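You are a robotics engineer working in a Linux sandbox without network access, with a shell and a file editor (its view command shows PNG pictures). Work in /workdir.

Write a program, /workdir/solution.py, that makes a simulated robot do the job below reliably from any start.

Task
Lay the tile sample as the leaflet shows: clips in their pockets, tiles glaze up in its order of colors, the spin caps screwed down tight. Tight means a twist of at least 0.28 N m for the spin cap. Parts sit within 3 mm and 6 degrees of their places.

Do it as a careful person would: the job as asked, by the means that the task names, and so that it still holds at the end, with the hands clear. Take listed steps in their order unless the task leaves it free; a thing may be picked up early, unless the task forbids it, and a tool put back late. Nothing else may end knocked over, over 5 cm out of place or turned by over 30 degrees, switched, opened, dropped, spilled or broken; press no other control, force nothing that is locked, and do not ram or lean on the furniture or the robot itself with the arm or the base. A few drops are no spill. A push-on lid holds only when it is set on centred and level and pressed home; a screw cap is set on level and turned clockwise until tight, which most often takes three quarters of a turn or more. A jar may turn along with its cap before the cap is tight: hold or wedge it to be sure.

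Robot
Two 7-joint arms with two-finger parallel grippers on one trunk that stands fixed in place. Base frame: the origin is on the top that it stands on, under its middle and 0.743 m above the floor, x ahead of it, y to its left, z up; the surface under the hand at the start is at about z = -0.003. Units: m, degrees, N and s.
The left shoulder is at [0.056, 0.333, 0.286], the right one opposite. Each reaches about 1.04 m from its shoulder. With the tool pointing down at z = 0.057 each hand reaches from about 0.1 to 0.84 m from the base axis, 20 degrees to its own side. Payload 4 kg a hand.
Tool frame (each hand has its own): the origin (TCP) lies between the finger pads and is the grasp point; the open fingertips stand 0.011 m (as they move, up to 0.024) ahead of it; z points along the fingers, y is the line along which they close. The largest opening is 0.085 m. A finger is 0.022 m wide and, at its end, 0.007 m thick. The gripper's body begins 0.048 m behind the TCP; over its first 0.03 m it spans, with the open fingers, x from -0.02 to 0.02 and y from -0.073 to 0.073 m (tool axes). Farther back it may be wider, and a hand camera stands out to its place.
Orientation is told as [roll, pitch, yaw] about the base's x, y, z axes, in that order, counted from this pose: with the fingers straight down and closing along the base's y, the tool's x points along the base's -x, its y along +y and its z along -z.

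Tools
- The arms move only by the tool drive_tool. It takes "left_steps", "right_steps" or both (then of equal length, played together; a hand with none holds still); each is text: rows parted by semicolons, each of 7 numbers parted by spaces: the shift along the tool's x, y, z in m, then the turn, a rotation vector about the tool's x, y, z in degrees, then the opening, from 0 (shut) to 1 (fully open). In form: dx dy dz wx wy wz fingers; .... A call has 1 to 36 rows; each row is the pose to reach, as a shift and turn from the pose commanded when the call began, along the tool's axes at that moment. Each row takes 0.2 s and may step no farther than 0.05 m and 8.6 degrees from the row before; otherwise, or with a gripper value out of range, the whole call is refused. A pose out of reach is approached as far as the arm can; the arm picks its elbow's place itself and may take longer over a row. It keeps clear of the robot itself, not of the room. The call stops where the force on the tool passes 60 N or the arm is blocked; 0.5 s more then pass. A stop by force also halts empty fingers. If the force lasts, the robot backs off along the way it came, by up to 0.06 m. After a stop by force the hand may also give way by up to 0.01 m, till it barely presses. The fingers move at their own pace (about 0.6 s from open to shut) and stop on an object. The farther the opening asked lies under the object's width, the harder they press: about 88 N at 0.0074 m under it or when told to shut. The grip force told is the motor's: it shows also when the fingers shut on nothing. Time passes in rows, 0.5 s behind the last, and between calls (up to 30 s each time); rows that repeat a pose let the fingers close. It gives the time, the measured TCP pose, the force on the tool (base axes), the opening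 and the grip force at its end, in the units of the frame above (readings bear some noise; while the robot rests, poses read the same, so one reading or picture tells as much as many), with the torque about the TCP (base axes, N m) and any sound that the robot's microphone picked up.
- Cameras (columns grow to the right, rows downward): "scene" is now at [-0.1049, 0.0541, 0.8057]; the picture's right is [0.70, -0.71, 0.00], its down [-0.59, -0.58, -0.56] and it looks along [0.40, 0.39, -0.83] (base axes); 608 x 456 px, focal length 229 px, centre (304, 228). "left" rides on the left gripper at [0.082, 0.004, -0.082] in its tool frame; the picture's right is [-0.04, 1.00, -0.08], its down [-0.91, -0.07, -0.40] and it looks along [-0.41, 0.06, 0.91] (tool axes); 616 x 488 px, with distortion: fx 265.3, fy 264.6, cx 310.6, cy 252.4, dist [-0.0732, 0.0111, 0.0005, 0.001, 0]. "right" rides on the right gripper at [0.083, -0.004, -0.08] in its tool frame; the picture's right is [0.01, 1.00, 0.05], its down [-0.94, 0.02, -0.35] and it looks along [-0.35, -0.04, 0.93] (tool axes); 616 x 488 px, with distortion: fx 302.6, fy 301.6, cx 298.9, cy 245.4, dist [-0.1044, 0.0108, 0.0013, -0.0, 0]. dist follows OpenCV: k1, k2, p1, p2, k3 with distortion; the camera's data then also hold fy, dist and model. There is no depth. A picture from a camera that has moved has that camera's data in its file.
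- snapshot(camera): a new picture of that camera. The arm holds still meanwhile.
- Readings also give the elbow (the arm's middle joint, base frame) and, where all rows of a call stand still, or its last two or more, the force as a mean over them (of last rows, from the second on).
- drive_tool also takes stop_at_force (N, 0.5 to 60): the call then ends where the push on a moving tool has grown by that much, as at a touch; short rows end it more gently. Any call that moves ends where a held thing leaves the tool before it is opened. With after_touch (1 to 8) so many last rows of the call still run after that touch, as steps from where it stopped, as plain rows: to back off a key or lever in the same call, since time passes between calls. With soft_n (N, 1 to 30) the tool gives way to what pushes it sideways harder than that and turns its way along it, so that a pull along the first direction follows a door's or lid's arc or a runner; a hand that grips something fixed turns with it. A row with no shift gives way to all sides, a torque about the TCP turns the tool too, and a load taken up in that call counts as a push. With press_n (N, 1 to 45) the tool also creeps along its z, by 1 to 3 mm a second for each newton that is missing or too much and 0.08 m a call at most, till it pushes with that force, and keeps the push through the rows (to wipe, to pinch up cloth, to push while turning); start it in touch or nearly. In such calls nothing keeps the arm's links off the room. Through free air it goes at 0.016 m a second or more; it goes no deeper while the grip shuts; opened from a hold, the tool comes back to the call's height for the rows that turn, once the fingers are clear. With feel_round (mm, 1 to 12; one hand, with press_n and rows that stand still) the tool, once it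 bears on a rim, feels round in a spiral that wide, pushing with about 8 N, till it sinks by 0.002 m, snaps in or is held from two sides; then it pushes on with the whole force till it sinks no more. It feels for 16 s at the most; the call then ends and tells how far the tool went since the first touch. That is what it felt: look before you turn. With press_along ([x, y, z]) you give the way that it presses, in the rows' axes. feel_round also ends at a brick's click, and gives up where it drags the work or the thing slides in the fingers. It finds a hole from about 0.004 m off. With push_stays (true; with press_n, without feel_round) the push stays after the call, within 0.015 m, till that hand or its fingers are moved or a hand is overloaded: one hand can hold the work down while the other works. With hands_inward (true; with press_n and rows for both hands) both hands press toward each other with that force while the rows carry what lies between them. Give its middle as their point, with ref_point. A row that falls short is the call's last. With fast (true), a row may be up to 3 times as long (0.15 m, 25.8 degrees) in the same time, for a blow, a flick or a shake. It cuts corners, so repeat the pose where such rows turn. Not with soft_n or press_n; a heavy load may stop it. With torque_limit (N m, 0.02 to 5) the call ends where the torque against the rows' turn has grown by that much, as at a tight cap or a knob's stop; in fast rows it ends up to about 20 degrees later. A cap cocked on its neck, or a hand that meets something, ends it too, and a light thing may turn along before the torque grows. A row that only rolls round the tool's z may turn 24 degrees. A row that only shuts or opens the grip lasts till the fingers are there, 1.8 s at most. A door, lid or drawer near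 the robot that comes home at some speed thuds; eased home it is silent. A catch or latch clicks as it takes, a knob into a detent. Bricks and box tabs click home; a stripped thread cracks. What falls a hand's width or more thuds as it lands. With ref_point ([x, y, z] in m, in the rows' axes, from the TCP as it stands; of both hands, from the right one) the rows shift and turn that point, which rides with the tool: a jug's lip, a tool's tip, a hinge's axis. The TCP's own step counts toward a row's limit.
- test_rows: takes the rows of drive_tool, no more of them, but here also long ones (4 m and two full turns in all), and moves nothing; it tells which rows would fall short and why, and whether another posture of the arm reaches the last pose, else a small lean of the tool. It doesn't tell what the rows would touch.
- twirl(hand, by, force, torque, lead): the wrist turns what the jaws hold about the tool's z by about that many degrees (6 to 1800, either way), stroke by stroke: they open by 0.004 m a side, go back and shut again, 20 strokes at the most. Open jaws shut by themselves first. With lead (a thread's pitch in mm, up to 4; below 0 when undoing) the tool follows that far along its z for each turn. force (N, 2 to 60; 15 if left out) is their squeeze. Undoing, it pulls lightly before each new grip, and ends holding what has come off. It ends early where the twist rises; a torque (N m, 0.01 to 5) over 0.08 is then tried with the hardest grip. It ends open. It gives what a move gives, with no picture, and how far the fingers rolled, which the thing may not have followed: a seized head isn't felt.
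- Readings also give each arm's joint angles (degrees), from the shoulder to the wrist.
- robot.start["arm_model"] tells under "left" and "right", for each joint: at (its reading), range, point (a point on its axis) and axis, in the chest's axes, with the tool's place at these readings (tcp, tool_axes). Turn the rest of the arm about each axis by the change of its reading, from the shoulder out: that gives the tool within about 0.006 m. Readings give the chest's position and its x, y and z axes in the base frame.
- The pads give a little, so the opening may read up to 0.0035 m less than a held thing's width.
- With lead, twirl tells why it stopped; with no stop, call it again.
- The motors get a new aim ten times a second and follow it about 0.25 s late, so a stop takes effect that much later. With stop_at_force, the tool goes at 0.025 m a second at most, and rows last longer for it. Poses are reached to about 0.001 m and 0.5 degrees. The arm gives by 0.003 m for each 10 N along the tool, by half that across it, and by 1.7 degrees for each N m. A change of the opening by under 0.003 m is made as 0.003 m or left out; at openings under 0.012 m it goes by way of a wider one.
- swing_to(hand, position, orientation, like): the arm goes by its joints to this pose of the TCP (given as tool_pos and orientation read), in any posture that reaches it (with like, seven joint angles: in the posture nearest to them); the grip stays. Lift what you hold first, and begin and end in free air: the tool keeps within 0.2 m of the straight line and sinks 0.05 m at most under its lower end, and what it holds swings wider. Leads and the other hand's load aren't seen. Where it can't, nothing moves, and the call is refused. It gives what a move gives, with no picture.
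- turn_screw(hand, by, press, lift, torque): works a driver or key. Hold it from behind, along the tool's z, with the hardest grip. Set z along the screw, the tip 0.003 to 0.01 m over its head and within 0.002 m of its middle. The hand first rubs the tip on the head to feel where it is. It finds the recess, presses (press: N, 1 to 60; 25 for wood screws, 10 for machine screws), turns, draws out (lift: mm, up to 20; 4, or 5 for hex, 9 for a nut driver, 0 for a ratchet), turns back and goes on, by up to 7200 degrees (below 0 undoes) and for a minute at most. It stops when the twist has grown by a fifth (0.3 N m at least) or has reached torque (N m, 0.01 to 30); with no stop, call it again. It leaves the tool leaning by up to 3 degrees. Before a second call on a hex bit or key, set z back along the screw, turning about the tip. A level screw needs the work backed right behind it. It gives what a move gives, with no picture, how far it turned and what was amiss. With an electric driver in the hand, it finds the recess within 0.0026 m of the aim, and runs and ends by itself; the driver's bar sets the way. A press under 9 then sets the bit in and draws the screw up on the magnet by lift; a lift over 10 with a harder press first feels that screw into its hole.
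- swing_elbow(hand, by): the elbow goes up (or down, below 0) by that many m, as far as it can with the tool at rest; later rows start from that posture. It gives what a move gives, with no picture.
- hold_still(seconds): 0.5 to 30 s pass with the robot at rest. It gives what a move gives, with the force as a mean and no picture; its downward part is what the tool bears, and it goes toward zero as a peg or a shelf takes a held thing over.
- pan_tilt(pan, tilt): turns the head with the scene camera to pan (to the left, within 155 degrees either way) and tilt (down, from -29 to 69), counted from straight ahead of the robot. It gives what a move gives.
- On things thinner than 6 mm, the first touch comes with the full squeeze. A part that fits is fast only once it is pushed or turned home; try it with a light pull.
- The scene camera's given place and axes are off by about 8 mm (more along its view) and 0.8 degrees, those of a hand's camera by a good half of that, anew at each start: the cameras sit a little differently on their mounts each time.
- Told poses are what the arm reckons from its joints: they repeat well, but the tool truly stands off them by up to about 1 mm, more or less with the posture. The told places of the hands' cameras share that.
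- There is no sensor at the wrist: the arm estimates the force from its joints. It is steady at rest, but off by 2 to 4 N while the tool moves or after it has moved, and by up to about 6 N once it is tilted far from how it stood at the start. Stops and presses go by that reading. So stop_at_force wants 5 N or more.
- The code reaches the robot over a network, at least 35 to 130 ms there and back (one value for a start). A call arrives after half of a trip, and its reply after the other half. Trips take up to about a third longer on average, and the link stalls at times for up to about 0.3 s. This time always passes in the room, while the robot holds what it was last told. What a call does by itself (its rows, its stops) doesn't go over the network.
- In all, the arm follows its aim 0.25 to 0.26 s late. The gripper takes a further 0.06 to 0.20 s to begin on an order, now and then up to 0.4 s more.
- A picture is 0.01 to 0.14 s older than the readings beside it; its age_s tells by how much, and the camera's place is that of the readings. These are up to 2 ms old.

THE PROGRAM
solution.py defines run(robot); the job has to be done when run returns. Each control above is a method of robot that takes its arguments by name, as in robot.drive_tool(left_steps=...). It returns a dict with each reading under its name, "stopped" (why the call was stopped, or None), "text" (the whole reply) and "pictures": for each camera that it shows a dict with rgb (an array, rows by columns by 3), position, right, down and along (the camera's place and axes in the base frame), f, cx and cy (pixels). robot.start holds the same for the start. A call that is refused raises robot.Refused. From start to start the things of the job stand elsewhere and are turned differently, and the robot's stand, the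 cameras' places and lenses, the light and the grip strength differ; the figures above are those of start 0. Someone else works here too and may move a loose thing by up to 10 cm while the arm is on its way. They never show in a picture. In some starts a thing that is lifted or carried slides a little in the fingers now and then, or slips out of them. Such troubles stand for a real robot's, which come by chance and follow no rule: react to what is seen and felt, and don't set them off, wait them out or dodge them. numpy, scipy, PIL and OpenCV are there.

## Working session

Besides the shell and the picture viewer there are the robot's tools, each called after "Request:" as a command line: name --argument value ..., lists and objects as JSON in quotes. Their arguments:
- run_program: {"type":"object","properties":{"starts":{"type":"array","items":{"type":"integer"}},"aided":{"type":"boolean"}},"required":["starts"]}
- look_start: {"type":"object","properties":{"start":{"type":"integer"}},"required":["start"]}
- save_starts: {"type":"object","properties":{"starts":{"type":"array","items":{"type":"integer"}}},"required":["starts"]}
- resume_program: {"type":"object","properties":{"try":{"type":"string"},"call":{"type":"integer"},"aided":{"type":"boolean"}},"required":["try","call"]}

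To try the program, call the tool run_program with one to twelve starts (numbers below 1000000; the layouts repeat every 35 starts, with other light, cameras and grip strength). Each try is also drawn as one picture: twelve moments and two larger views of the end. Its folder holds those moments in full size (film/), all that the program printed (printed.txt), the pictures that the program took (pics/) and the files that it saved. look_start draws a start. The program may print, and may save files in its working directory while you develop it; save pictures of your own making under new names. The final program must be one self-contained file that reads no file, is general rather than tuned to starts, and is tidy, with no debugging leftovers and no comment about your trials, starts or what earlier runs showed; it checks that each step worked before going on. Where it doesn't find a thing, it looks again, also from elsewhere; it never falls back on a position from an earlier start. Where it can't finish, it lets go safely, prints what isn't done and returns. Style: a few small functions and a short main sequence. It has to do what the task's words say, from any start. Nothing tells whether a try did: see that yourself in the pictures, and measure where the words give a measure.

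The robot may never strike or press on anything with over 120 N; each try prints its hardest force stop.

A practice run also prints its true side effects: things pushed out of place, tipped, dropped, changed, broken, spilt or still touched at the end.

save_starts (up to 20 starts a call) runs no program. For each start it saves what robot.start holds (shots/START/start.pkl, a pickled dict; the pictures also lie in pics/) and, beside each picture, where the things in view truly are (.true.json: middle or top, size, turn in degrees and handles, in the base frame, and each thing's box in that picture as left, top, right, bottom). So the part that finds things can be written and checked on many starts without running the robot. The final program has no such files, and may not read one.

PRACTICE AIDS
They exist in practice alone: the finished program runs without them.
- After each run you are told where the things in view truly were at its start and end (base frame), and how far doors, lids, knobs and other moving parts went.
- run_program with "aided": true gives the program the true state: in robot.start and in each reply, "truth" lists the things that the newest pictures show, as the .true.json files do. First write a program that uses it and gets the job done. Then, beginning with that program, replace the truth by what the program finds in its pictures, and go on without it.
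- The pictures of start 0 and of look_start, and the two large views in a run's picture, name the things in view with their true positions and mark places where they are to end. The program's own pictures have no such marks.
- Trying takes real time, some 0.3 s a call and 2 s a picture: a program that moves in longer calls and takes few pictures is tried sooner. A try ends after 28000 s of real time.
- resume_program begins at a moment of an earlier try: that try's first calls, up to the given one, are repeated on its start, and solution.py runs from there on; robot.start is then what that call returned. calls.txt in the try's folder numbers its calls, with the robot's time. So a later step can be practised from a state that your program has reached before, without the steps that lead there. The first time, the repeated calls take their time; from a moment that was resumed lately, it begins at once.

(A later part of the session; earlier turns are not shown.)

```bash
cd /workdir && cat src/g_bench.py
```

```text
# ---------------------------------------------------------------- the work place and ways through it

class Seat:
    """Where a part of that name belongs, and the part once it is there."""

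    def __init__(self, name, place):
        self.name, self.place, self.part, self.done = name, place, None, False


class Bench:
    """What is known of the work place: the board, the seats, the parts and what else stands around."""

    def __init__(self):
        self.board, self.scale, self.neutral, self.extent = np.eye(4), 1, None, None
        self.stand, self.clutter = Shape(), cKDTree(np.zeros((0, 3)))
        self.seats, self.parts, self.tried = [], [], []

    @property
    def table(self):
        return raised(self.board, -BOARD_HEIGHT * self.scale)

    @property
    def laid(self):
        return [seat.part for seat in self.seats if seat.part]

    @property
    def loose(self):
        return [part for part in self.parts if part not in self.laid]

    @property
    def clips(self):
        return solids([part for part in self.laid if part.kind == "clip"])

    @property
    def waiting(self):
        return [seat for seat in self.seats if not seat.done]

    def others(self, part=None):
        return solids([other for other in self.parts if other is not part], self.stand)

    def measure(self, views, part, freedom, shift=np.eye(4)):
        """The part as the views show it near its known place. A tile is also tried farther along its length."""
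        freedom, others = freedom * (1, 1, 1, 1, 1, part.kind != "cap"), self.others(part)
        offsets = np.linspace(-0.018, 0.018, 7) if part.kind == "tile" else np.zeros(1)
        guesses = [Part(part.kind, shift @ part.place @ pose((offset, 0, 0)), self.scale) for offset in offsets]
        scores = [measure(views, guess, freedom, others, self.neutral, (9, 5, 3, 2)).score for guess in guesses]
        return guesses[np.argmax(scores - 0.1 * (abs(offsets) > 0.001) - abs(offsets))]

    def room(self, points, part):
        """How far each point lies from everything but the part, up to 0.1."""
        shape = self.others(part) + BASES + BOARD.scaled(self.scale).at(self.board)
        low, high = points.min(0) - 0.1, points.max(0) + 0.1
        near = Shape(solid for solid in shape.solids if (solid[1].max(0) > low).all() and (solid[1].min(0) < high).all())
        return np.minimum(near.distance(points), self.clutter.query(points, distance_upper_bound=0.1)[0]).clip(max=0.1)

    def slack(self, tool, opening, part=None):
        """The share of the wanted clearance that the hand has; the fingertips need less than its body."""
        local = hand_points(round(opening, 3))
        points = apply(tool, local)
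        room = np.minimum(self.room(points, part), points[:, 2] - self.table[2, 3] + 0.003)
        return min(1, (room / np.interp(local[:, 2], (-0.07, -0.02), (0.025, 0.005))).min())


def route(hand, bench, goal, share=1):
    """That share of the lowest way to the goal that keeps the hand and its load clear of things, if there is one."""
    def slack(tool):
        points = apply(tool, hand_points(round(hand.opening, 3))[::3])
        if hand.load:
            points = np.vstack([points, apply(tool @ hand.hold, hand.load.skin)])
        return min(bench.room(points, hand.load).min(), points[:, 2].min() - bench.table[2, 3])

    for margin in (0.022, 0.008):
        margin = min(margin, 0.8 * slack(hand.aim), 0.8 * max(slack(goal), 0.003)) - 0.001
        for arch, bulge in itertools.product((0, 0.03, 0.06, 0.1, 0.16, 0.24, 0.32), (0, 0.07, -0.07, -0.15)):
            path = sweep(hand.aim, goal, bulge, arch)
            leg = path[:int(share * len(path)) + 1]
            if all(slack(tool) > margin for tool in path) and hand.reaches(leg):
                log('route', len(path), arch, bulge, round(margin, 3), share) if arch > 0.06 or share < 1 or margin < 0.006 else 0 #D
                return leg
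    log('NO ROUTE', stance_of(goal) * (1, 1e3, 1e3, 1, 1, 1), getattr(hand, 'why', '')) #D
    return []


def travel(hand, bench, goal):
    """Go to the goal. Where no whole way will do, go half of one, or over the board, and try again from there."""
    hubs = [lookout(bench.board[:3, 3] + 0.15 * UP, facing) for facing in (stance_of(hand.aim)[3], 0, stance_of(goal)[3])]
    for stop, share in [(hand.aim, 1), (goal, 0.5)] + [(hub, 1) for hub in hubs]:
        if stop is not hand.aim:
            hand.drive(route(hand, bench, stop, share))
            hand.raise_elbow()
        if path := route(hand, bench, goal):
            return hand.drive(path)
    raise Trouble("there is no clear way for the hand")


def tour(hand, bench, frame, stops):
    """Visit the stops that can be reached, each a point in the frame, a facing and a pitch, and look from each."""
    for point, facing, pitch in stops:
        hand.opening = 0.085 if bench.slack(hand.aim, 0.085) > 0.5 else hand.opening
        if path := route(hand, bench, lookout(apply(frame, point), facing, pitch)):
            hand.drive(path)
            yield hand.look()


def lift_off(hand, bench):
    """Draw the fingers away, upward or backward, where there is more room."""
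    ways = [straight(hand.aim, end, 0.012) for end in (raised(hand.aim, 0.055), hand.aim @ BACK)]
    hand.drive(max(ways, key=lambda way: min(bench.slack(tool, hand.opening) for tool in way[1:])))


def release(hand, bench):
    hand.load = None
    hand.grip(max(hand.read("width") + 0.005, 0.013))
    lift_off(hand, bench)


def probe(hand, bench, point):
    """Press the shut fingers on the surface at the point. Gives how much higher than the point it is."""
    def hover(facing):
        tool = lookout(point, facing, most_lean=35)
        points = apply(tool, hand_points(0))
        tips = points[points[:, 2] < points[:, 2].min() + 0.002]
        return pose(point - (*tips[:, :2].mean(0), tips[:, 2].min() - 0.012)) @ tool

    above = max(map(hover, sorted(range(-80, 81, 20), key=abs)), key=lambda tool: bench.slack(raised(tool, -0.006), 0))
    hand.opening = 0
    travel(hand, bench, raised(above, 0.05))
    hand.drive([above], 0.01)
    hand.feel(raised(above, -0.014))
    excess = hand.press(10) - above[2, 3] + 0.012
    log('  probe', round(excess * 1e3, 1), stance_of(above)[3:]) #D
    return excess


# ---------------------------------------------------------------- looking over the work place

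SPOTS = [(0.1, 0), (0.1, 0.26), (-0.15, 0.26), (-0.12, 0), (-0.1, -0.24), (0.1, -0.26)]
OVERVIEW = [((*spot, 0.33), -80, 0) for spot in SPOTS] + [((*spot, 0.33), 80, 0) for spot in SPOTS[::-1]]
CLOSE_UPS = [(height * UP, facing, pitch) for height, facing, pitch in (
    (0.2, -80, 0), (0.1, -80, 0), (0.12, -60, 20), (0.14, -80, -20), (0.13, 0, 0), (0.14, 80, -20), (0.12, 60, 20), (0.1, 80, 0))]


def get_ready(robot, hand):
    """Raise both hands and park the right one."""
    rises = {side: np.linspace(0, robot.start[side + "_tool_pos"][2] - 0.4, 9)[1:] for side in ("left", "right")}
    hand.reply = robot.drive_tool(**{side + "_steps": ";".join(f"0 0 {z:.4f} 0 0 0 1" for z in rises[side]) for side in rises})
    hand.aim = hand.tool
    hand.swing("right", (0.42, -0.33, 0.4), 0)
    hand.swing("right", (0.2, -0.62, 0.4), -64)


def unwind(hand, bench):
    """Bring the raised hand high over the board, with the arm in its plain posture."""
    above = lookout(bench.board[:3, 3] + 0.39 * UP, -90)
    hand.swing("left", above[:3, 3], stance_of(above)[0])


def overview(hand, bench, spread=1):
    """Look at the work place from above, from stops spread that wide."""
    yield from tour(hand, bench, bench.board @ np.diag([spread, spread, 1, 1]), OVERVIEW)
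    travel(hand, bench, lookout(bench.board[:3, 3] + 0.39 * UP, 0))
    unwind(hand, bench)


def spot_board(robot, hand, bench):
    """Find the board with the scene camera, with the left arm out of the way if need be, and bring that hand over it."""
    pan, tilt = robot.start["head pan, tilt"]
    for bearing, glance in ((-20, 0), (60, 25), (100, -25), (30, 0)):
        score, bench.board, bench.scale = find_board([View(robot.snapshot(camera="scene")["pictures"]["scene"])])
        log('scene', score, bench.board[:3, 3] * 1e3) #D
        if score > 0.55:
            return unwind(hand, bench)
        for step in np.linspace(stance_of(hand.aim)[0], bearing, 3)[1:]:
            hand.swing("left", tool_at([step, 0.35, 0.4, -90, 0, 0])[:3, 3], step)
        robot.pan_tilt(pan=pan + glance, tilt=tilt)
    raise Trouble("the board is not to be seen")


def learn_board(hand, bench, views, height_doubt):
    bench.board, bench.scale, hand.mount, share = calibrate(views, bench.board, bench.scale, hand.mount, height_doubt)
    log('calibrated', share, d6(bench.board), bench.scale) #D
    if share < 0.7:
        raise Trouble("the board cannot be measured")


def learn_seats(bench, colours):
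    """List the seats in the order of the leaflet's steps."""
    def seat(name, spot, height):
        return Seat(name, bench.board @ pose(np.array([*spot, height]) * bench.scale, 90 * UP))

    log(colours) #D
    bench.seats = ([seat("clip", spot, -POCKET_DEPTH) for spot in POCKETS]
                   + [seat(colour + " tile", spot, 0) for colour, spot in zip(colours, SLOTS)]
                   + [seat("cap", spot, TILE_TOP) for spot in POCKETS])


def learn_clutter(bench, clouds):
    """Keep the points that two stops agree on and that belong neither to the table nor to the kit."""
    clouds = [cloud[cloud[:, 2] > bench.table[2, 3] + 0.02] for cloud in clouds]
    points = np.unique(np.round(np.vstack(clouds) / 0.004), axis=0) * 0.004
    votes = sum(cKDTree(cloud).query(points)[0] < 0.008 for cloud in clouds)
    kit = solids(bench.parts, BOARD.scaled(bench.scale).at(bench.board))
    apart = np.minimum(kit.distance(points), kit.distance(points - 0.02 * UP))
    bench.clutter = cKDTree(points[(votes > 1) & (apart > 0.022) & ((bench.stand + BASES).distance(points) > 0.025)])


def in_pocket(offset):
    return norm(offset[:2, 3]) < 0.0018 and tilt_of(offset) < 2.5 and norm(turn_of(offset)) < 5


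def better_slid(bench, tile, seat):
    """Whether the tile lies near enough to its seat to be slid there, and too close to things to be pinched."""
    near = (abs(apply(inv(seat.place) @ tile.place, tile.skin) - tile.skin) < (0.03, 0.02, 0.0105)).all()
    return near and all(grip.cost > 4 for grip in takes(bench, tile, tile.place, pinches(tile, tile.place)))


def learn_parts(bench, views):
    """Strike off the parts that have not stayed in their seats, as far as they lie open, and find the loose ones."""
    for seat in (seat for seat in bench.seats if seat.part):
        covered = solids([part for part in bench.laid if part.kind == "tile"]).distance(seat.place[None, :3, 3])[0] < 0.01
        if not (seat.done and covered):
            seen = bench.measure(views, seat.part, ANY_WAY / 3)
            log('  still', seat.name, round(seen.score, 2), d6(inv(seat.place) @ seen.place)) #D
            seat.part = seat.part if seat.done or seen.score > 0.5 else None
            seat.done = seat.done and seen.score > 0.5 and in_pocket(inv(seat.place) @ seen.place)
    fixed = solids(bench.laid, bench.stand + BOARD.scaled(bench.scale).at(raised(bench.board, -0.007)))
    wanted = [seat.name for seat in bench.seats if not seat.part]
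    bench.parts = bench.laid + find_parts(views, wanted, bench.table, bench.scale, bench.neutral, fixed)
    for seat, part in itertools.product(bench.waiting[:1], bench.loose):
        if part.kind == "tile" and part.name == seat.name and better_slid(bench, part, seat):
            seat.part = part
    log('parts', *[p.name[:2] + ' %.2f' % p.score + (' %s' % d6(p.place) if tilt_of(p.place) > 0.5 else '') for p in bench.parts if p not in bench.laid]) #D


def survey(hand, bench):
    """Measure the board, read the leaflet, and find the parts and the things to keep clear of."""
    stereo = [(view, [hand.look_from(shift) for shift in ((0.03, 0, 0), (-0.03, 0.03, 0))]) for view in overview(hand, bench)]
    views = [view for view, _ in stereo]
    _, bench.board, bench.scale = find_board(views)
    learn_board(hand, bench, views, 0.01)
    bench.stand, colours = read_leaflet(views, find_sheet(views, bench.board, bench.table[2, 3]))
    close_ups = list(tour(hand, bench, bench.board, CLOSE_UPS))
    bench.board = raised(bench.board, probe(hand, bench, bench.board[:3, 3]))
    lift_off(hand, bench)
    learn_board(hand, bench, views + close_ups, 0)
    learn_seats(bench, colours)
    around = grid(bench.table, 0.15, 0.3, 0.005)
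    mosaic = middle_value([view.colours(around) for view in views])
    bench.neutral = np.nanmedian(mosaic[FRAME.scaled(bench.scale).at(bench.board).distance(around) > 0.01], 0)
    learn_parts(bench, views)
    bench.extent = Delaunay(solids(bench.parts, bench.stand + BASES).corners()[:, :2])
    for view in itertools.chain(*(neighbours for _, neighbours in stereo)):
        view.camera = view.told @ hand.mount
    learn_clutter(bench, [relief(view, neighbours) for view, neighbours in stereo])
```

```bash
cd /workdir && cat src/b_models.py src/f_hand.py
```

```text
# ---------------------------------------------------------------- the kit at its nominal size, and the robot

PITCH, RAIL_TOP, POCKET_DEPTH, BOARD_HEIGHT = 0.0537, 0.0036, 0.0022, 0.0147
TILE_TOP, BLADE_TOP, CAP_TOP, LEAD = 0.010, 0.0455, 0.026, 0.004
TIGHT = 0.28 + 0.12  # N m, with a margin for the reading
STROKE, LYING = 90, 108  # the turn of a cap with one grip, and the tilt of a fallen clip or cap
POCKETS = [(PITCH, 0.04), (0, -0.04), (-PITCH, 0.04)]
SLOTS = [(k * PITCH, 0) for k in (1.5, 0.5, -0.5, -1.5)]
FRAME, BED = box(0.1222, 0.0918, -1, RAIL_TOP, spacing=0.008), box(0.1064, 0.076, -1, RAIL_TOP, spacing=0.008)
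HOLLOWS = sum((box(0.0164, 0.0144, -0.01, 0, middle, 0.005) for middle in POCKETS), Shape())
BOARD_LINES = rim(FRAME) + rim(BED, -1) + rim(HOLLOWS, -1) + rim(HOLLOWS.at(pose(-POCKET_DEPTH * UP)))
BOARD = box(0.1222, 0.0918, -BOARD_HEIGHT, RAIL_TOP, spacing=1)
TILE = box(0.0746, 0.0246, 0, 0.0097, spacing=0.005)
SIDES, ENDS = (running(rim(TILE, 0), axis) for axis in (0, 1))
SEAM, SOLE = (running(rim(box(0.075, 0.0246, 0, z, spacing=0.005), 0), 1) for z in (0.0047, 0.0018))
HELD_TILE = sum([running(rim(TILE), 1), SEAM] * 2, Shape(TILE.solids) + SIDES + SOLE)  # the camera sees its end face
SHAPES = {
    "clip": box(0.014, 0.016, 0.0023, 0.0024) + box(0.0055, 0.00125, 0.0024, BLADE_TOP),
    "tile": Shape(box(0.075, 0.025, 0, 0.0097).solids) + SIDES + ENDS + ENDS + ENDS,
    "cap": cylinder(0.02, 0, 0.0024) + cylinder(0.0128, 0.006, CAP_TOP) + rim(cylinder(0.007, 0, CAP_TOP), 0),
}
HUES = {"clip": (53, 18), "cap": (0, 15)}
GLAZES = {"green": (128, 0.35, 1.0), "white": (0, 0, 1.8), "orange": (21, 0.74, 1.5), "blue": (221, 0.53, 1.2)}

MAST = cylinder(0.05, -0.02, 0.055, 8, 1) + box(0.088, 0.026, 0.075, 0.11, (-0.012, 0), 1) + box(0.03, 0.02, 0, 0.4, (-0.012, 0), 1)
BASES = sum((cylinder(0.047, -0.02, 0.33, 8, 1).at(pose((0.06, y, 0))) for y in (0.33, -0.33)), MAST)
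SHOULDER = np.array([0.06, 0.33, 0.286])
WRIST = np.array([0, 0, -0.3095])
DOWN = pose(turn=(180, 0, 0))
BACK = pose(-0.07 * UP)


def fingertip(width):
    """How far the fingertips stand ahead of the TCP."""
    return np.interp(width, [0, 0.025, 0.05, 0.07, 0.085], [0.024, 0.0238, 0.0208, 0.0162, 0.011])


def fingers(width, spacing=1):
    tip = fingertip(width)
    shape = box(0.025, 0.07, -0.1, -0.056, spacing=spacing)
    for side in (-1, 1):
        shape += box(0.011, 0.004, tip - 0.038, tip, (0, side * (width / 2 + 0.0036)), spacing)
        shape += box(0.02, 0.016, -0.06, tip - 0.025, (0, side * (width / 2 + 0.017)), spacing)
    return shape


@functools.cache
def hand_points(width):
    """Points over the hand's surface in the tool frame, with its wrist and camera."""
    tip = fingertip(width)
    shape = cylinder(0.047, -0.34, -0.08, 14, 0.015) + box(0.022, 0.066 + width / 10, -0.11, -0.046, spacing=0.01)
    shape += box(0.022, 0.022, -0.115, -0.07, (0.087, 0), 0.01) + box(0.018, 0.048, -0.18, -0.135, (0.058, 0), 0.01)
    for side in (-1, 1):
        shape += box(0.011, 0.0038, tip - 0.038, tip, (0, side * (width / 2 + 0.0038)), 0.0035)
        shape += box(0.007, 0.002, tip - 0.038, tip - 0.009, (0, side * (width / 2 + 0.01)), 0.005)
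        shape += box(0.021, 0.018, -0.05, tip - 0.036, (0, side * (width / 2 + 0.02)), 0.006)
    return np.vstack([shape.edges[:, 0], shape.corners()])


# ---------------------------------------------------------------- the hand

def stance_of(tool):
    """The pose as the arm sees it: the wrist's bearing and distance from the shoulder's axis, the TCP's height,
    where the camera faces (0 is outward) and the tool's lean. Moves that are straight in these suit the joints."""
    wrist = apply(tool, WRIST) - SHOULDER
    local = turned(-heading(wrist)) @ tool @ DOWN
    lean = unit(np.array([-local[1, 2], local[0, 2], 0])) * tilt_of(local)
    return np.array([heading(wrist), norm(wrist[:2]), tool[2, 3], heading((pose(turn=-lean) @ local)[:, 0]), *lean[:2]])


def tool_at(stance):
    bearing, distance, height, facing, *lean = stance
    tool = pose(SHOULDER, bearing * UP) @ pose((distance, 0, 0), (*lean, 0)) @ turned(facing) @ DOWN @ pose(-WRIST)
    return raised(tool, height - tool[2, 3])


def straight(start, end, step=0.03, turn=8):
    change = inv(start) @ end
    shift, twist = change[:3, 3], turn_of(change)
    count = int(max(norm(shift) / step, norm(twist) / turn)) + 1
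    return [start @ pose(shift * share, twist * share) for share in np.linspace(0, 1, count + 1)[1:]]


def sweep(start, end, bulge=0, arch=0):
    """Poses from start to end round the shoulder, bulging outward and arching upward on the way."""
    first, last = stance_of(start), stance_of(end)
    count = int((abs(last - first) / (2.5, 0.02, 0.02, 4.5, 4, 4)).max() + np.hypot(bulge, arch) / 0.015) + 1
    phases = np.linspace(0, np.pi, count + 1)[1:, None]
    stances = first + (last - first) * np.sin(phases / 2) ** 2 + np.array([0, bulge, arch, 0, 0, 0]) * np.sin(phases)
    stances[:, 1] = np.maximum(stances[:, 1], min(first[1], last[1], 0.265))
    return [tool_at(stance) for stance in stances]


def lookout(point, facing, pitch=0, most_lean=10):
    """A tool pose for a picture, as near to the point as the arm gets with a slight lean."""
    offset = point - SHOULDER
    rise = offset[2] - WRIST[2]
    distance = np.clip(norm(offset[:2]), 0.265, np.sqrt(0.62 ** 2 - rise ** 2))
    lean = np.clip(np.degrees((distance - norm(offset[:2])) / -WRIST[2]), -20, most_lean)
    return tool_at([heading(offset), distance, point[2], facing, 0, lean]) @ pose(turn=(0, pitch, 0))


class Hand:
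    """The left hand. `aim` is the pose last commanded, `load` the part held and `hold` its pose in the tool frame."""

    def __init__(self, robot):
        self.robot, self.reply = robot, robot.start
        self.aim, self.opening = self.tool, self.read("width")
        self.mount, self.load, self.hold = np.eye(4), None, np.eye(4)

    def read(self, name):
        return self.reply["left_" + name]

    @property
    def tool(self):
        turn = Rotation.from_euler("xyz", self.read("orientation"), degrees=True).as_rotvec(degrees=True)
        return pose(self.read("tool_pos"), turn) @ turned(180) @ DOWN

    @property
    def twist(self):
        return self.read("ft_torque")[2]

    def rows(self, path):
        """The path as rows, whose turns run on past half a circle."""
        rows, last = [], np.zeros(3)
        for change in inv(self.aim) @ np.array(path):
            turn = turn_of(change)
            last = turn if norm(turn - last) < 180 else turn - 360 * unit(turn)
            rows.append(" ".join(f"{value:.5f}" for value in (*change[:3, 3], *last, np.clip(self.opening / 0.085, 0, 1))))
        return ";".join(rows)

    def reaches(self, path):
        try:
            verdict = self.robot.test_rows(left_steps=self.rows(path[::-(len(path) // 36 + 1)][::-1]))["text"]
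            self.why = verdict[verdict.find('('):][:110] #D
            return "fall short" not in verdict
        except self.robot.Refused:
            return False

    def drive(self, poses, step=0.045, turn=8, **options):
        """Move through the poses. Tells whether one of the options ended the move; any other stop is a trouble."""
        path = [row for start, end in zip([self.aim, *poses], poses) for row in straight(start, end, step, turn)]
        for first in range(0, len(path), 36):
            rows = path[first:first + 36]
            self.reply = self.robot.drive_tool(left_steps=self.rows(rows), **options)
            stopped, short = self.reply["stopped"], "out of reach" in self.reply["text"]
            self.aim = self.tool if stopped or short or "press_n" in options else rows[-1]
            if short or (stopped and 'asked' not in stopped): log('   !', stopped, self.reply['text'][:150] if short else '') #D
            noise(self.reply) #D
            if short or (stopped and not options):
                raise Trouble(stopped or "the arm fell short")
            if stopped:
                return True
        return False

    def settle(self, goal, within=0.0004):
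        """Move to the goal and correct until the readings agree with it across the table."""
        self.drive([goal], 0.01)
        for _ in range(6):
            error = inv(self.tool) @ goal
            if abs(self.tool - goal)[:2, 3].max() < within and norm(error[:3, 3]) < 0.001 and norm(turn_of(error)) < 0.5:
                break
            self.drive([self.aim @ pose(0.7 * error[:3, 3], 0.7 * turn_of(error))])
            self.aim = goal

    def feel(self, goal, step=0.001, force=6):
        """Move toward the goal until the hand bears on something, twice at the same spot. Tells whether it did."""
        spot = np.inf
        while self.drive([goal], step, stop_at_force=force):
            if norm(self.tool[:3, 3] - spot) < 0.003:
                return True
            spot = self.tool[:3, 3]
        return False

    def press(self, force, shift=0 * UP, **options):
        """Press straight down, moving by the shift, until the hand sinks no more. Gives the height at which it ends."""
        for _ in range(6):
            height = self.tool[2, 3]
            path = [pose(shift * share) @ self.aim for share in np.linspace(0, 1, 5 + int(norm(shift) / 0.005))]
            self.drive(path, press_n=force, press_along=list(-self.aim[2, :3]), **options)
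            if height - self.tool[2, 3] < 0.0005:
                break
            shift, options = 0 * UP, {}
        return self.tool[2, 3]

    def bringing(self, place):
        """The tool pose that has the load at that place."""
        return place @ inv(self.hold)

    def grip(self, opening):
        self.opening = opening
        self.drive([self.aim])

    def look(self):
        self.reply = self.robot.hold_still(seconds=0.5)
        picture = self.robot.snapshot(camera="left")["pictures"]["left"]
        open('looks.txt', 'a').write(' '.join(map(str, [self.reply['clock'], self.read('width'), *self.tool.ravel(), *self.hold.ravel()])) + '\n') #D
        return View(picture, self.mount, fingers(self.read("width")).at(self.tool))

    def look_from(self, shift):
        goals = (self.aim @ pose(sign * np.array(shift)) for sign in (1, -1))
        self.drive([next((goal for goal in goals if self.reaches([goal])), self.aim)])
        return self.look()

    def raise_elbow(self):
        self.reply = self.robot.swing_elbow(hand="left", by=0.2)

    def swing(self, side, position, bearing):
        """Bring an arm into its plain posture, elbow up, with the camera to one side, if it finds a way."""
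        with contextlib.suppress(self.robot.Refused):
            self.reply = self.robot.swing_to(hand=side, position=list(position), orientation=[0, 0, wrap(bearing + 90)],
                                             like=[-bearing, 5, 0, 90, 0, 85, 90])
            self.aim = self.tool
            return #D
        log('SWING REFUSED', side) #D
```

```bash
cd /workdir && cat src/a_geo.py; cat rp.py; cat mk.sh rs.sh lg.sh lt.sh
```

```text
"""Lay the tile sample: clips into their pockets, tiles in the leaflet's order, spin caps tight.

The left hand does the work. Its camera is calibrated on the board, every part is measured by
fitting its outline to the pictures, and every step is checked by touch and by sight.
Lengths are in metres, angles in degrees; poses are 4 x 4 matrices in the base frame.
"""
import collections
import contextlib
import functools
import itertools

import cv2
import numpy as np
from numpy.linalg import inv, norm
from scipy import ndimage
from scipy.optimize import linear_sum_assignment, minimize
from scipy.spatial import Delaunay, cKDTree
from scipy.spatial.transform import Rotation

UP = np.array([0.0, 0.0, 1.0])


class Trouble(Exception):
    """A step did not work."""


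# ---------------------------------------------------------------- poses and shapes

def pose(position=(0, 0, 0), turn=(0, 0, 0)):
    """The pose made of a position and a rotation vector."""
    matrix = np.eye(4)
    matrix[:3, :3] = cv2.Rodrigues(np.radians(np.array(turn, float)))[0]
    matrix[:3, 3] = position
    return matrix


def turned(yaw):
    return pose(turn=(0, 0, yaw))


def raised(place, height):
    return pose((0, 0, height)) @ place


def apply(place, points):
    return np.asarray(points) @ place[:3, :3].T + place[:3, 3]


def turn_of(place):
    return Rotation.from_matrix(place[:3, :3]).as_rotvec(degrees=True)


def heading(vector):
    return np.degrees(np.arctan2(vector[1], vector[0]))


def tilt_of(place):
    return np.degrees(np.arccos(np.clip(place[2, 2], -1, 1)))


def wrap(angle, period=360):
    return (angle + period / 2) % period - period / 2


def unit(vectors):
    return vectors / np.maximum(norm(vectors, axis=-1, keepdims=True), 1e-12)


def grid(frame, half_x, half_y, step):
    """Points in the frame's x-y plane, x along the rows and y along the columns."""
    x, y = np.meshgrid(*(np.arange(-round(h / step), round(h / step) + 1) * step for h in (half_x, half_y)), indexing="ij")
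    return apply(frame, np.dstack([x, y, 0 * x]))


class Shape:
    """Convex solids, each as planes and corners, and points along the edges. A row of `edges`
    holds a point, the edge's direction and the normals of the two faces that meet there."""

    def __init__(self, solids=(), edges=()):
        self.solids = list(solids)
        self.edges = np.reshape(edges, (-1, 4, 3)).astype(float)

    def __add__(self, other):
        return Shape(self.solids + other.solids, np.vstack([self.edges, other.edges]))

    def at(self, place):
        edges = self.edges @ place[:3, :3].T
        edges[:, 0] += place[:3, 3]
        back = inv(place)
        return Shape([(planes @ back, apply(place, corners)) for planes, corners in self.solids], edges)

    def scaled(self, scale):
        return Shape([(planes * (1, 1, 1, scale), corners * scale) for planes, corners in self.solids],
                     self.edges * [[scale], [1], [1], [1]])

    def without_lines(self):
        return Shape(self.solids, self.edges[norm(self.edges[:, 2] + self.edges[:, 3], axis=1) > 0.1])

    def corners(self):
        return np.vstack([corners for _, corners in self.solids])

    def distance(self, points):
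        """About how far each point lies outside the shape."""
        gaps = [(points @ planes[:, :3].T + planes[:, 3]).max(-1) for planes, _ in self.solids]
        return np.min(gaps, axis=0) if gaps else np.ones(points.shape[:-1])

    def hides(self, eye, points, margin):
        """Which points the shape, grown by the margin, hides from the eye."""
        hidden = np.zeros(len(points), bool)
        for planes, _ in self.solids:
            rate = (eye - points) @ planes[:, :3].T + 1e-12
            cut = (margin - points @ planes[:, :3].T - planes[:, 3]) / rate
            hidden |= np.where(rate < 0, cut, 0).max(1) < np.where(rate > 0, cut, 1).min(1)
        return hidden


def edge(start, end, face, other_face, spacing):
    count = max(1, int(norm(end - start) / spacing))
    return [[start + (end - start) * (k + 0.5) / count, unit(end - start), face, other_face]
            for k in range(count)]


def prism(outline, low, high, spacing=0.003):
    """An upright prism over a counter-clockwise convex outline."""
    foot = np.column_stack([outline, np.full(len(outline), low)])
    rise = (high - low) * UP
    sides = unit(np.cross(np.roll(foot, -1, 0) - foot, UP))
    edges = []
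    for a, b, side, last in zip(foot, np.roll(foot, -1, 0), sides, np.roll(sides, 1, 0)):
        edges += edge(a + rise, b + rise, UP, side, spacing) + edge(a, b, -UP, side, spacing)
        edges += edge(a, a + rise, last, side, spacing) if high - low > 2 * spacing else []
    planes = np.vstack([np.column_stack([sides, -(sides * foot).sum(1)]), [0, 0, 1, -high], [0, 0, -1, low]])
    return Shape([(planes, np.vstack([foot, foot + rise]))], edges)


def box(half_x, half_y, low, high, middle=(0, 0), spacing=0.003):
    return prism(np.array([(1, 1), (-1, 1), (-1, -1), (1, -1)]) * (half_x, half_y) + middle, low, high, spacing)


def cylinder(radius, low, high, sides=24, spacing=0.003):
    angles = np.arange(sides) * 2 * np.pi / sides
    return prism(radius * np.column_stack([np.cos(angles), np.sin(angles)]), low, high, spacing)


def rim(shape, facing=1):
    """The top edges of a prism alone: as they are (1), as those of a hole (-1), or as lines that always show (0)."""
    edges = shape.edges[shape.edges[:, 2, 2] > 0.5].copy()
    edges[:, 3] = edges[:, 3] * facing if facing else -UP
    return Shape([], edges)


def running(shape, axis):
    """The edges that run along that axis."""
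    return Shape([], shape.edges[abs(shape.edges[:, 1, axis]) > 0.5])


from ds import *
import json,os
from PIL import Image
class Run:
    def __init__(s,d):
        s.d=sorted(glob.glob(f'/workdir/runs/{d}*'))[0]; s.cps=sorted(glob.glob(s.d+'/cp_*.pkl'),key=lambda f:float(f.split('cp_')[1][:-4]))
        s.calls=[l.split() for l in open(s.d+'/calls.txt') if l[0].isdigit()]
        ns=sorted(int(os.path.basename(f).split('_')[0]) for f in glob.glob(s.d+'/pics/*_left.png'))[1:]
        s.snaps=list(zip(ns,[float(c[1]) for c in s.calls if c[3]=='snapshot'][len(glob.glob(s.d+'/pics/*_scene.png'))-1:]))
        s.looks=None
        if os.path.exists(s.d+'/looks.txt'): s.looks=np.loadtxt(s.d+'/looks.txt',ndmin=2)
        if s.cps:
            h,b=s.cp(0); n=[n for n,t in s.snaps if t<=h.reply['clock']+.5][-1]
            s.mount=h.mount; s.off=inv(h.tool)@View(s.pic(n)).told
        else: s.mount=np.eye(4)
    def cp(s,t):
        f=[f for f in s.cps if float(f.split('cp_')[1][:-4])<=t] or s.cps[:1]
        return thaw(pickle.load(open(f[-1],'rb')))
    def pic(s,n):
        p=json.load(open(f'{s.d}/pics/{n:03d}_left.json')); p['rgb']=np.array(Image.open(f'{s.d}/pics/{n:03d}_left.png').convert('RGB')); return p
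    def view(s,n,w=.02):
        p=s.pic(n)
        if s.looks is not None:
            l=s.looks[[a for a,_ in s.snaps].index(n)]; T,w=l[2:18].reshape(4,4),l[1]
        else: T=View(p).told@inv(s.off)
        v=View(p,s.mount,fingers(w).at(T)); v.tool=T; v.hold=l[18:].reshape(4,4) if s.looks is not None else None; return v
    def between(s,a,b): return [n for n,t in s.snaps if a<=t<=b]
#!/bin/bash
# mk.sh [checkpoint.pkl] [extra.py]
cd /workdir; cat src/*.py > core.py; cp core.py solution.py
[ -n "$1" ] && python -c "
import base64,zlib;print('RESUME=%r'%base64.b64encode(zlib.compress(open('$1','rb').read())))" >> solution.py
[ -n "$2" ] && cat $2 >> solution.py
python lint.py solution.py
#!/bin/bash
# rs.sh run time [extra]: build for resuming at a checkpoint, print the call number
d=$(ls -d /workdir/runs/$1* | head -1); f=$(ls $d/cp_$2*.pkl | head -1); t=$(basename $f .pkl | cut -c4-); /workdir/mk.sh $f $3
awk -v t=$t '$2>t-0.5 && $2<t+0.5' $d/calls.txt; basename $d
#!/bin/bash
sed -e 's/; the commanded pose.*//' -e 's/stopped in row [0-9]* (left hand)://' -e "s/the left tool went since the first touch/went/" /workdir/runs/$1/log.txt | cut -c1-${2:-200}
#!/bin/bash
# lt.sh RUN: log from the first trouble on, short
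/workdir/lg.sh $1 400 | sed -n '/TROUBLE\|DROPPED/,$p' | grep -v -E "^let go|^  still clip 0.[6-9]|^route" | sed -E -e 's/(or|wh|gr|bl|ca|cl) [01]\.[0-9]+ ([a-z])/\2/g' -e 's/(or|wh|gr|bl|ca|cl) [01]\.[0-9]+ ([a-z])/\2/g' -e 's/ \(1 is at the shoulder\)//g' -e 's/ +/ /g' -e 's/ real.*//' | cut -c1-${2:-170}
```

```bash
cd /workdir && cat src/e_parts.py | sed -n 1,148p; cat src/z_debug.py; cat t21.py
```

```text
# ---------------------------------------------------------------- finding the parts

ON_LEVEL = np.array([0.003, 0.003, 0.0001, 0.01, 0.01, 8])
ANY_WAY = np.array([0.003, 0.003, 0.003, 5, 5, 5])


class Part:
    """A clip, tile or cap. Its pose has its origin in the middle of its underside."""

    def __init__(self, kind, place, scale):
        self.kind, self.name, self.place, self.shape, self.score = kind, kind, place, SHAPES[kind].scaled(scale), 0
        self.skin = np.vstack([self.shape.edges[:, 0], self.shape.edges[:, 0] * (1, 1, 0)])

    @property
    def solid(self):
        return self.shape.at(self.place)


def solids(parts, start=Shape()):
    return sum((part.solid for part in parts), start)


def consensus(values):
    """The mean over the views, held down where few of them show the point."""
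    return np.nansum(values, 0) / np.maximum(np.isfinite(values).sum(0), 3)


def coloured(view, kind, neutral):
    hue, saturation, value = cv2.split(cv2.cvtColor(np.float32(view.rgb / neutral), cv2.COLOR_RGB2HSV))
    return np.float32((abs(wrap(hue - HUES[kind][0])) < HUES[kind][1]) & (saturation > 0.48) & (value > 0.3))


def measure(views, part, freedom, others, neutral, reaches=(5, 3, 2, 2)):
    """Fit the part to the views, and score it by how well its outline and its colour agree with them."""
    part.place, share = fit(views, part.shape, part.place, freedom, others, reaches)
    if part.kind == "tile":
        face = [view.colours(grid(part.place @ pose(0.009 * UP), 0.06, 0.01, 0.01)) for view in views]
        distances = unlikeness(middle_value(np.reshape(face, (-1, 3)), 0.4) / neutral)
        part.name, part.score = list(GLAZES)[distances.argmin()] + " tile", share - max(distances.min() - 0.2, 0)
        return part
    sides = [np.zeros((1, 2))]
    for view in views:
        _, pixels, normals = outline(view, part.shape.without_lines(), part.place, others)
        if len(pixels):
            sides.append(view.sample(pixels[:, None] + normals[:, None] * [[-1.5], [3]], coloured(view, part.kind, neutral)))
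    part.score = (share + np.vstack(sides).mean(0) @ (1, -1)) / 2
    return part


def tile_guesses(views, level, scale):
    """Poses on that level where the pictures show four edges that make a tile."""
    step = 0.0025
    points = grid(raised(level, 0.009 * scale), 0.45, 0.55, step)
    slopes = (np.gradient(np.log(view.colours(points) + 20), axis=(0, 1)) for view in views)
    field = consensus([np.dstack([(dx ** 2 - dy ** 2).sum(-1), (2 * dx * dy).sum(-1)])
                       / ((dx ** 2 + dy ** 2).sum(-1, keepdims=True) + 0.003) for dx, dy in slopes])
    scores = []
    for yaw in range(0, 180, 3):
        spots, along, _, _ = np.moveaxis(SHAPES["tile"].scaled(scale).at(turned(yaw)).edges, 1, 0)
        x, y, _ = np.cross(along, UP).T
        kernel = np.zeros((75, 75, 2))
        np.add.at(kernel, tuple(np.int32(spots[:, :2] / step + 37.5).T), np.column_stack([x * x - y * y, 2 * x * y]))
        scores.append(sum(cv2.filter2D(np.float32(field[..., k]), -1, kernel[..., k]) for k in (0, 1)) / len(spots))
    best, yaws = np.max(scores, 0), 3 * np.argmax(scores, 0) + heading(level[:, 0])
    peaks = (best == ndimage.maximum_filter(best, 21)) & (best > 0.4)
    return [pose(point - 0.009 * scale * UP, yaw * UP) for point, yaw in zip(points[peaks], yaws[peaks])]


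def lumps(views, masks, level, known):
    """Clumps of points in space that most views show in the masks."""
    space = np.array([grid(raised(level, z), 0.45, 0.55, 0.003) for z in np.arange(0.002, 0.06, 0.004)])
    solid = np.array([consensus([view.colours(layer, mask) for view, mask in zip(views, masks)]) for layer in space]) > 0.6
    solid[solid] = np.minimum(known.distance(space[solid]), known.distance(space[solid] - 0.007 * UP)) > 0.003
    labels, count = ndimage.label(ndimage.binary_dilation(solid.any(0)))
    clumps = [space[solid & (labels == label)] for label in range(1, count + 1)]
    return [clump for clump in clumps if 6 < len(clump) < 2500]


def best_overlap(views, masks, shape, middle, tilt):
    """The pose with that tilt, near the middle, in which the shape lies best within the masks."""
    inside = np.vstack([np.linspace(corners, corners.mean(0), 6)[1:4].reshape(-1, 3) for _, corners in shape.solids])
    places = [pose(middle + shift, yaw * UP) @ pose(turn=tilt) @ pose(-height * UP) for yaw in range(0, 360, 12)
              for height in (0.003, 0.007, 0.011, 0.016, 0.022, 0.03)
              for shift in grid(np.eye(4), 0.003, 0.003, 0.003).reshape(-1, 3)]
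    spots = np.array([apply(place, inside) for place in places])
    soft = [view.colours(spots, cv2.blur(mask, (5, 5))) for view, mask in zip(views, masks)]
    return places[consensus(soft).mean(1).argmax()]


def candidates(views, kind, level, scale, neutral, known):
    """Measured guesses for parts of a kind. Those that do not stand flat on the table need a better fit."""
    def tried(place, freedom, doubt):
        part = measure(views, Part(kind, place, scale), freedom, known, neutral)
        part.score -= doubt
        return part

    if kind == "tile":
        yield from (tried(place, ON_LEVEL, 0) for place in tile_guesses(views, level, scale))
        for height in (0.007, BOARD_HEIGHT, 0.023):
            yield from (tried(place, ANY_WAY, 0.15) for place in tile_guesses(views, raised(level, height * scale), scale))
        return
    masks = [coloured(view, kind, neutral) for view in views]
    for lump in lumps(views, masks, level, known):
        place = best_overlap(views, masks, SHAPES[kind].scaled(scale), lump.mean(0), (0, 0, 0))
        places = [place @ turned(yaw) for yaw in (range(0, 180, 30) if kind == "clip" else [0])]
        standing = [tried(raised(place, level[2, 3] - place[2, 3]), ON_LEVEL, 0) for place in places]
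        yield from standing
        if max(part.score for part in standing) < 0.85:
            for place, height in itertools.product(places, (BOARD_HEIGHT, BOARD_HEIGHT + TILE_TOP)):
                yield tried(raised(place, level[2, 3] + height * scale - place[2, 3]), ANY_WAY / 3, 0.05)
            for tilt in ((LYING, 0, 0), (0, LYING, 0) if kind == "clip" else (180, 0, 0)):
                places.append(best_overlap(views, masks, SHAPES[kind].scaled(scale), lump.mean(0), tilt))
            yield from (tried(place, ANY_WAY, 0.1) for place in places)


def find_parts(views, wanted, level, scale, neutral, fixed):
    """Those of the wanted tiles, clips and caps that the views show."""
    parts = []
    for kind in (kind for kind in ("tile", "clip", "cap") if any(kind in name for name in wanted)):
        for part in sorted(candidates(views, kind, level, scale, neutral, solids(parts, fixed)), key=lambda p: -p.score):
            core = 0.6 * part.solid.edges[:, 0] + 0.4 * part.solid.corners().mean(0)
            alike = [other for other in parts if other.kind == kind]
            apart = fixed.distance(core).min() > 0 and solids(alike).distance(core).min() > 0.003 * (kind != "tile")
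            if part.score > 0.5 and apart and [other.name for other in alike].count(part.name) < wanted.count(part.name):
                parts.append(part)
    return parts


def relief(view, neighbours):
    """Points in space on the edges that the view shows, by stereo with views from close beside it."""
    pixels = np.dstack(np.meshgrid(*(np.arange(0, size, 2) for size in view.rgb.shape[1::-1])))
    rays = view.rays(pixels)
    depths = 1 / np.linspace(1.3, 11, 90)

    def detail(source, depth):
        grey = np.log(source.colours(view.eye + depth * rays).sum(-1) + 60)
        return grey - cv2.GaussianBlur(grey, (5, 5), 2)

    own = detail(view, 1)
    costs = [sum(abs(detail(other, depth) - own) for other in neighbours) for depth in depths]
    costs = np.nan_to_num([cv2.GaussianBlur(cost, (7, 7), 2) for cost in costs], nan=9)
    best, least = costs.argmin(0), costs.min(0)
    rival = np.where(abs(np.arange(len(depths))[:, None, None] - best) > 4, costs, 9).min(0)
    sure = (least + 0.01 < 0.6 * rival) & (least + 0.01 < 1.3 * cv2.GaussianBlur(abs(own), (7, 7), 2))
    points = (view.eye + depths[best, None] * rays)[sure]
    return points[cKDTree(points).query_ball_point(points, 0.01, return_length=True) > 10]


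import pickle, time, copy
np.set_printoptions(suppress=True, precision=1, linewidth=200)
RESUME = False; T0 = time.time()
def d6(T): return np.r_[T[:3, 3] * 1000, turn_of(T)]
def log(*a): print(*[round(float(x), 4) if isinstance(x, (float, np.floating)) else '[' + ' '.join('%.1f' % v for v in x) + ']' if isinstance(x, np.ndarray) else x for x in a], file=open('log.txt', 'a'))
def noise(r):
    for l in r['text'].split('\n'):
        if any(w in l for w in ('sound', 'heard', 'thud', 'click', 'crack')): log('   ~', l[:200])
def checkpoint(hand, bench):
    h = copy.copy(hand); h.robot = None; h.reply = {k: v for k, v in hand.reply.items() if k != 'pictures'}
    pickle.dump(freeze((h, bench)), open('cp_%.2f.pkl' % hand.reply['clock'], 'wb'))
def freeze(x, memo=None):
    memo = {} if memo is None else memo
    if type(x).__name__ in ('Hand', 'Bench', 'Part', 'Seat', 'Shape', 'Grip'):
        if id(x) not in memo:
            memo[id(x)] = d = {'@': type(x).__name__}; d.update({k: freeze(v, memo) for k, v in vars(x).items()})
        return memo[id(x)]
    return type(x)(freeze(v, memo) for v in x) if type(x) in (list, tuple) else x
def thaw(x, memo=None):
    memo = {} if memo is None else memo
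    if type(x) is dict and '@' in x:
        if id(x) not in memo:
            memo[id(x)] = o = object.__new__(globals()[x['@']]); vars(o).update({k: thaw(v, memo) for k, v in x.items() if k != '@'})
        return memo[id(x)]
    return type(x)(thaw(v, memo) for v in x) if type(x) in (list, tuple) else x
def restore(robot):
    import base64, zlib
    hand, bench = thaw(pickle.loads(zlib.decompress(base64.b64decode(RESUME)))); hand.robot, hand.reply = robot, robot.start
    return hand, bench

TROUBLES = []
def give_up(hand, trouble):
    log('TROUBLE', str(trouble)[:200], hand.reply['clock']); TROUBLES.append(str(trouble)); return TROUBLES.count(str(trouble)) > 2 and len(set(TROUBLES[-3:])) == 1 or len(TROUBLES) > 7
_run, _attempt = run, attempt
def run(robot):
    global attempt, get_ready, Hand, Bench
    if RESUME:
        hand, bench = restore(robot); H, B = Hand, Bench
        def get_ready(r, h):
            global Hand, Bench
            Hand, Bench = H, B
        Hand, Bench = (lambda r: hand), (lambda: bench)
        def attempt(robot, hand, bench, spread):
            global attempt
            attempt = _attempt; prelude(hand, bench)
            work(hand, bench)
    _run(robot)
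def prelude(hand, bench): pass
from rp import *
for d in sys.argv[1:]:
  for d in sorted(glob.glob('runs/'+d+'*')):
    if not glob.glob(d+'/cp_*'): continue
    h,b=Run(d[5:]).cp(0); b.tried=[]; out=[]; t0=time.time()
    for seat in b.seats:
        for k in range(4):
            P=list(itertools.islice(plans(b,seat),1))
            if not P:
                p=[p for p in b.parts if p.name==seat.name and p not in b.laid][0]; out.append('%s NONE%s'%(seat.name[:2],d6(p.place))); break
            c,g,goal,fin=P[0]; p=g.part; T=g.tool(np.eye(4))
            out.append('%s%s %.1f/%.1f(%.0f)'%('' if fin else 'STAGE ' if g.width else 'DRAG ',seat.name[:2],g.cost,c,-np.degrees(np.arcsin(T[2,0]))))
            if fin: break
            p.place=goal
        p.place=seat.place; seat.part=p
    print(d[14:],*out,'%.0fs'%(time.time()-t0),b.clutter.n)
```

```bash
cd /workdir && ./lg.sh 038_start94 200 | head -50; ls runs/038_start94/cp*; ls runs | grep -E "start(24|59|94)$"
```

```text
let go 0.0851 0.0 [-0.1, 0.0, -1.8] [490.5 233.9 400.2] 22.5
scene 0.851 [314.0 12.0 12.0]
calibrated 1.0 [313.1 15.4 7.0 -0.0 -0.0 -0.2] 0.9509
  probe 1.1 [-80.0 -0.0 0.0]
calibrated 1.0 [313.0 15.2 8.1 -0.0 -0.0 -0.2] 0.9494
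['green', 'white', 'orange', 'blue']
parts wh 1.00 or 1.00 bl 1.00 gr 0.98 cl 0.80 cl 0.75 cl 0.75 ca 0.94 ca 0.93 ca 0.82
PLAN fetch clip final 0.0 0.1 w 0.0024 pitch 0 [-65.6 576.7 35.2 28.7 0.0 -0.0] [-42.3 411.1 55.1 -47.9 0.0 -0.0] 225.8 real 540
  seen clip 0.66 [-0.1 0.5 0.0 -0.0 -0.0 -1.0]
  seen clip 0.8 [0.1 -0.0 0.0 -0.0 -0.0 -0.0]
  gripped 0.0029 0.0024 [-0.5 -0.5 -0.2 -0.3 0.1 -0.2] [-0.1, 0.9, 1.2]
  held 1.0 [-0.2 -0.3 0.1 0.2 0.2 -0.0] 0.5 0.0029 
  held 1.0 [-0.2 -0.2 -0.2 0.1 0.0 -0.0] 0.4 0.0029 
  press {} [3.9 4.7 1.5 0.0 -0.0 0.0] [-0.3, 0.6, 7.1]
  press {} [0.1 0.8 1.4 0.0 -0.1 0.0] [-1.0, 1.2, 9.2]
  press {'feel_round': 2} [-0.1 -0.0 -1.1 0.0 0.5 0.9] [-5.1, -5.8, 6.0]
  AFTER clip 0.71 [0.3 -0.5 -0.1 0.3 0.9 0.5]
PLAN fetch clip final 0.1 0.1 w 0.0024 pitch 0 [-52.8 582.6 35.3 -43.6 -0.0 -0.0] [-54.4 433.8 55.1 -35.8 0.0 -0.0] 297.1 real 606
  seen clip 0.81 [0.4 -0.2 0.0 0.0 -0.0 0.3]
  seen clip 0.82 [0.2 -0.0 0.0 0.0 0.0 0.3]
  gripped 0.0029 0.0024 [-0.0 -0.2 -0.0 -0.3 0.1 0.2] [-0.4, 0.2, 0.8]
  held 1.0 [0.2 -0.1 0.2 0.1 -0.0 -0.0] 0.3 0.0029 
  held 0.96 [0.3 -0.2 0.1 0.2 0.0 -0.0] 0.4 0.0029 
  press {} [4.2 3.7 2.1 0.1 0.0 0.0] [-0.2, 1.5, 8.1]
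  press {} [0.4 -0.0 -0.3 -0.3 0.2 -0.1] [-1.2, 1.2, 7.8]
  AFTER clip 0.73 [0.1 -0.4 -0.5 0.2 0.6 -0.2]
  unreachable (row 28: the arm would meet the robot's body; short by 0.017 m and 0.0 degrees; no clear posture reaches the l 1
TROUBLE there is no way to fetch the part 346.8
let go 0.0848 0.1 [1.1, 0.4, 1.1] [312.1 -22.5 104.2] 346.8
  still clip 0.76 [0.5 -0.6 0.1 0.5 -0.1 0.6]
  still clip 0.74 [0.2 -0.5 -0.4 0.3 0.1 -0.2]
parts wh 1.00 bl 1.00 or 0.99 gr 0.97 cl 0.79 ca 0.94 ca 0.92 ca 0.82
  unreachable (row 27: the arm would meet the robot's body; short by 0.017 m and 0.0 degrees; no clear posture reaches the l 1
TROUBLE there is no way to fetch the part 446.7
let go 0.0848 0.2 [0.7, 0.7, 0.1] [312.8 15.2 397.7] 446.7
NO ROUTE [-79.0 503.6 338.2 -80.0 -0.0 -20.0] (row 9: joint 6 at its end (1 is at the shoulder); short by 0.024 m and 0.0 degrees; no clear posture reaches 
NO ROUTE [-79.0 503.6 338.2 80.0 -0.0 -20.0] (row 12: joint 6 at its end (1 is at the shoulder); short by 0.018 m and 1.0 degrees; no clear posture reaches
  still clip 0.74 [0.7 -0.7 -0.3 0.1 -0.2 0.4]
  still clip 0.73 [0.3 -0.6 -0.5 -0.8 -0.1 -0.1]
parts wh 1.00 bl 1.00 gr 0.99 or 0.99 cl 0.81 ca 0.91 ca 0.86 ca 0.80
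  unreachable (row 27: the arm would meet the robot's body; short by 0.015 m and 0.0 degrees; no clear posture reaches the l 1
TROUBLE there is no way to fetch the part 560.7
let go 0.0848 0.0 [2.2, -1.1, 1.2] [313.0 15.1 398.2] 560.7
runs/038_start94/cp_194.90.pkl
runs/038_start94/cp_292.70.pkl
runs/038_start94/cp_296.00.pkl
runs/038_start94/cp_342.00.pkl
runs/038_start94/cp_345.80.pkl
runs/038_start94/cp_415.80.pkl
runs/038_start94/cp_529.90.pkl
017_start24
018_start59
019_start59
023_start24
030_start24
038_start94
```

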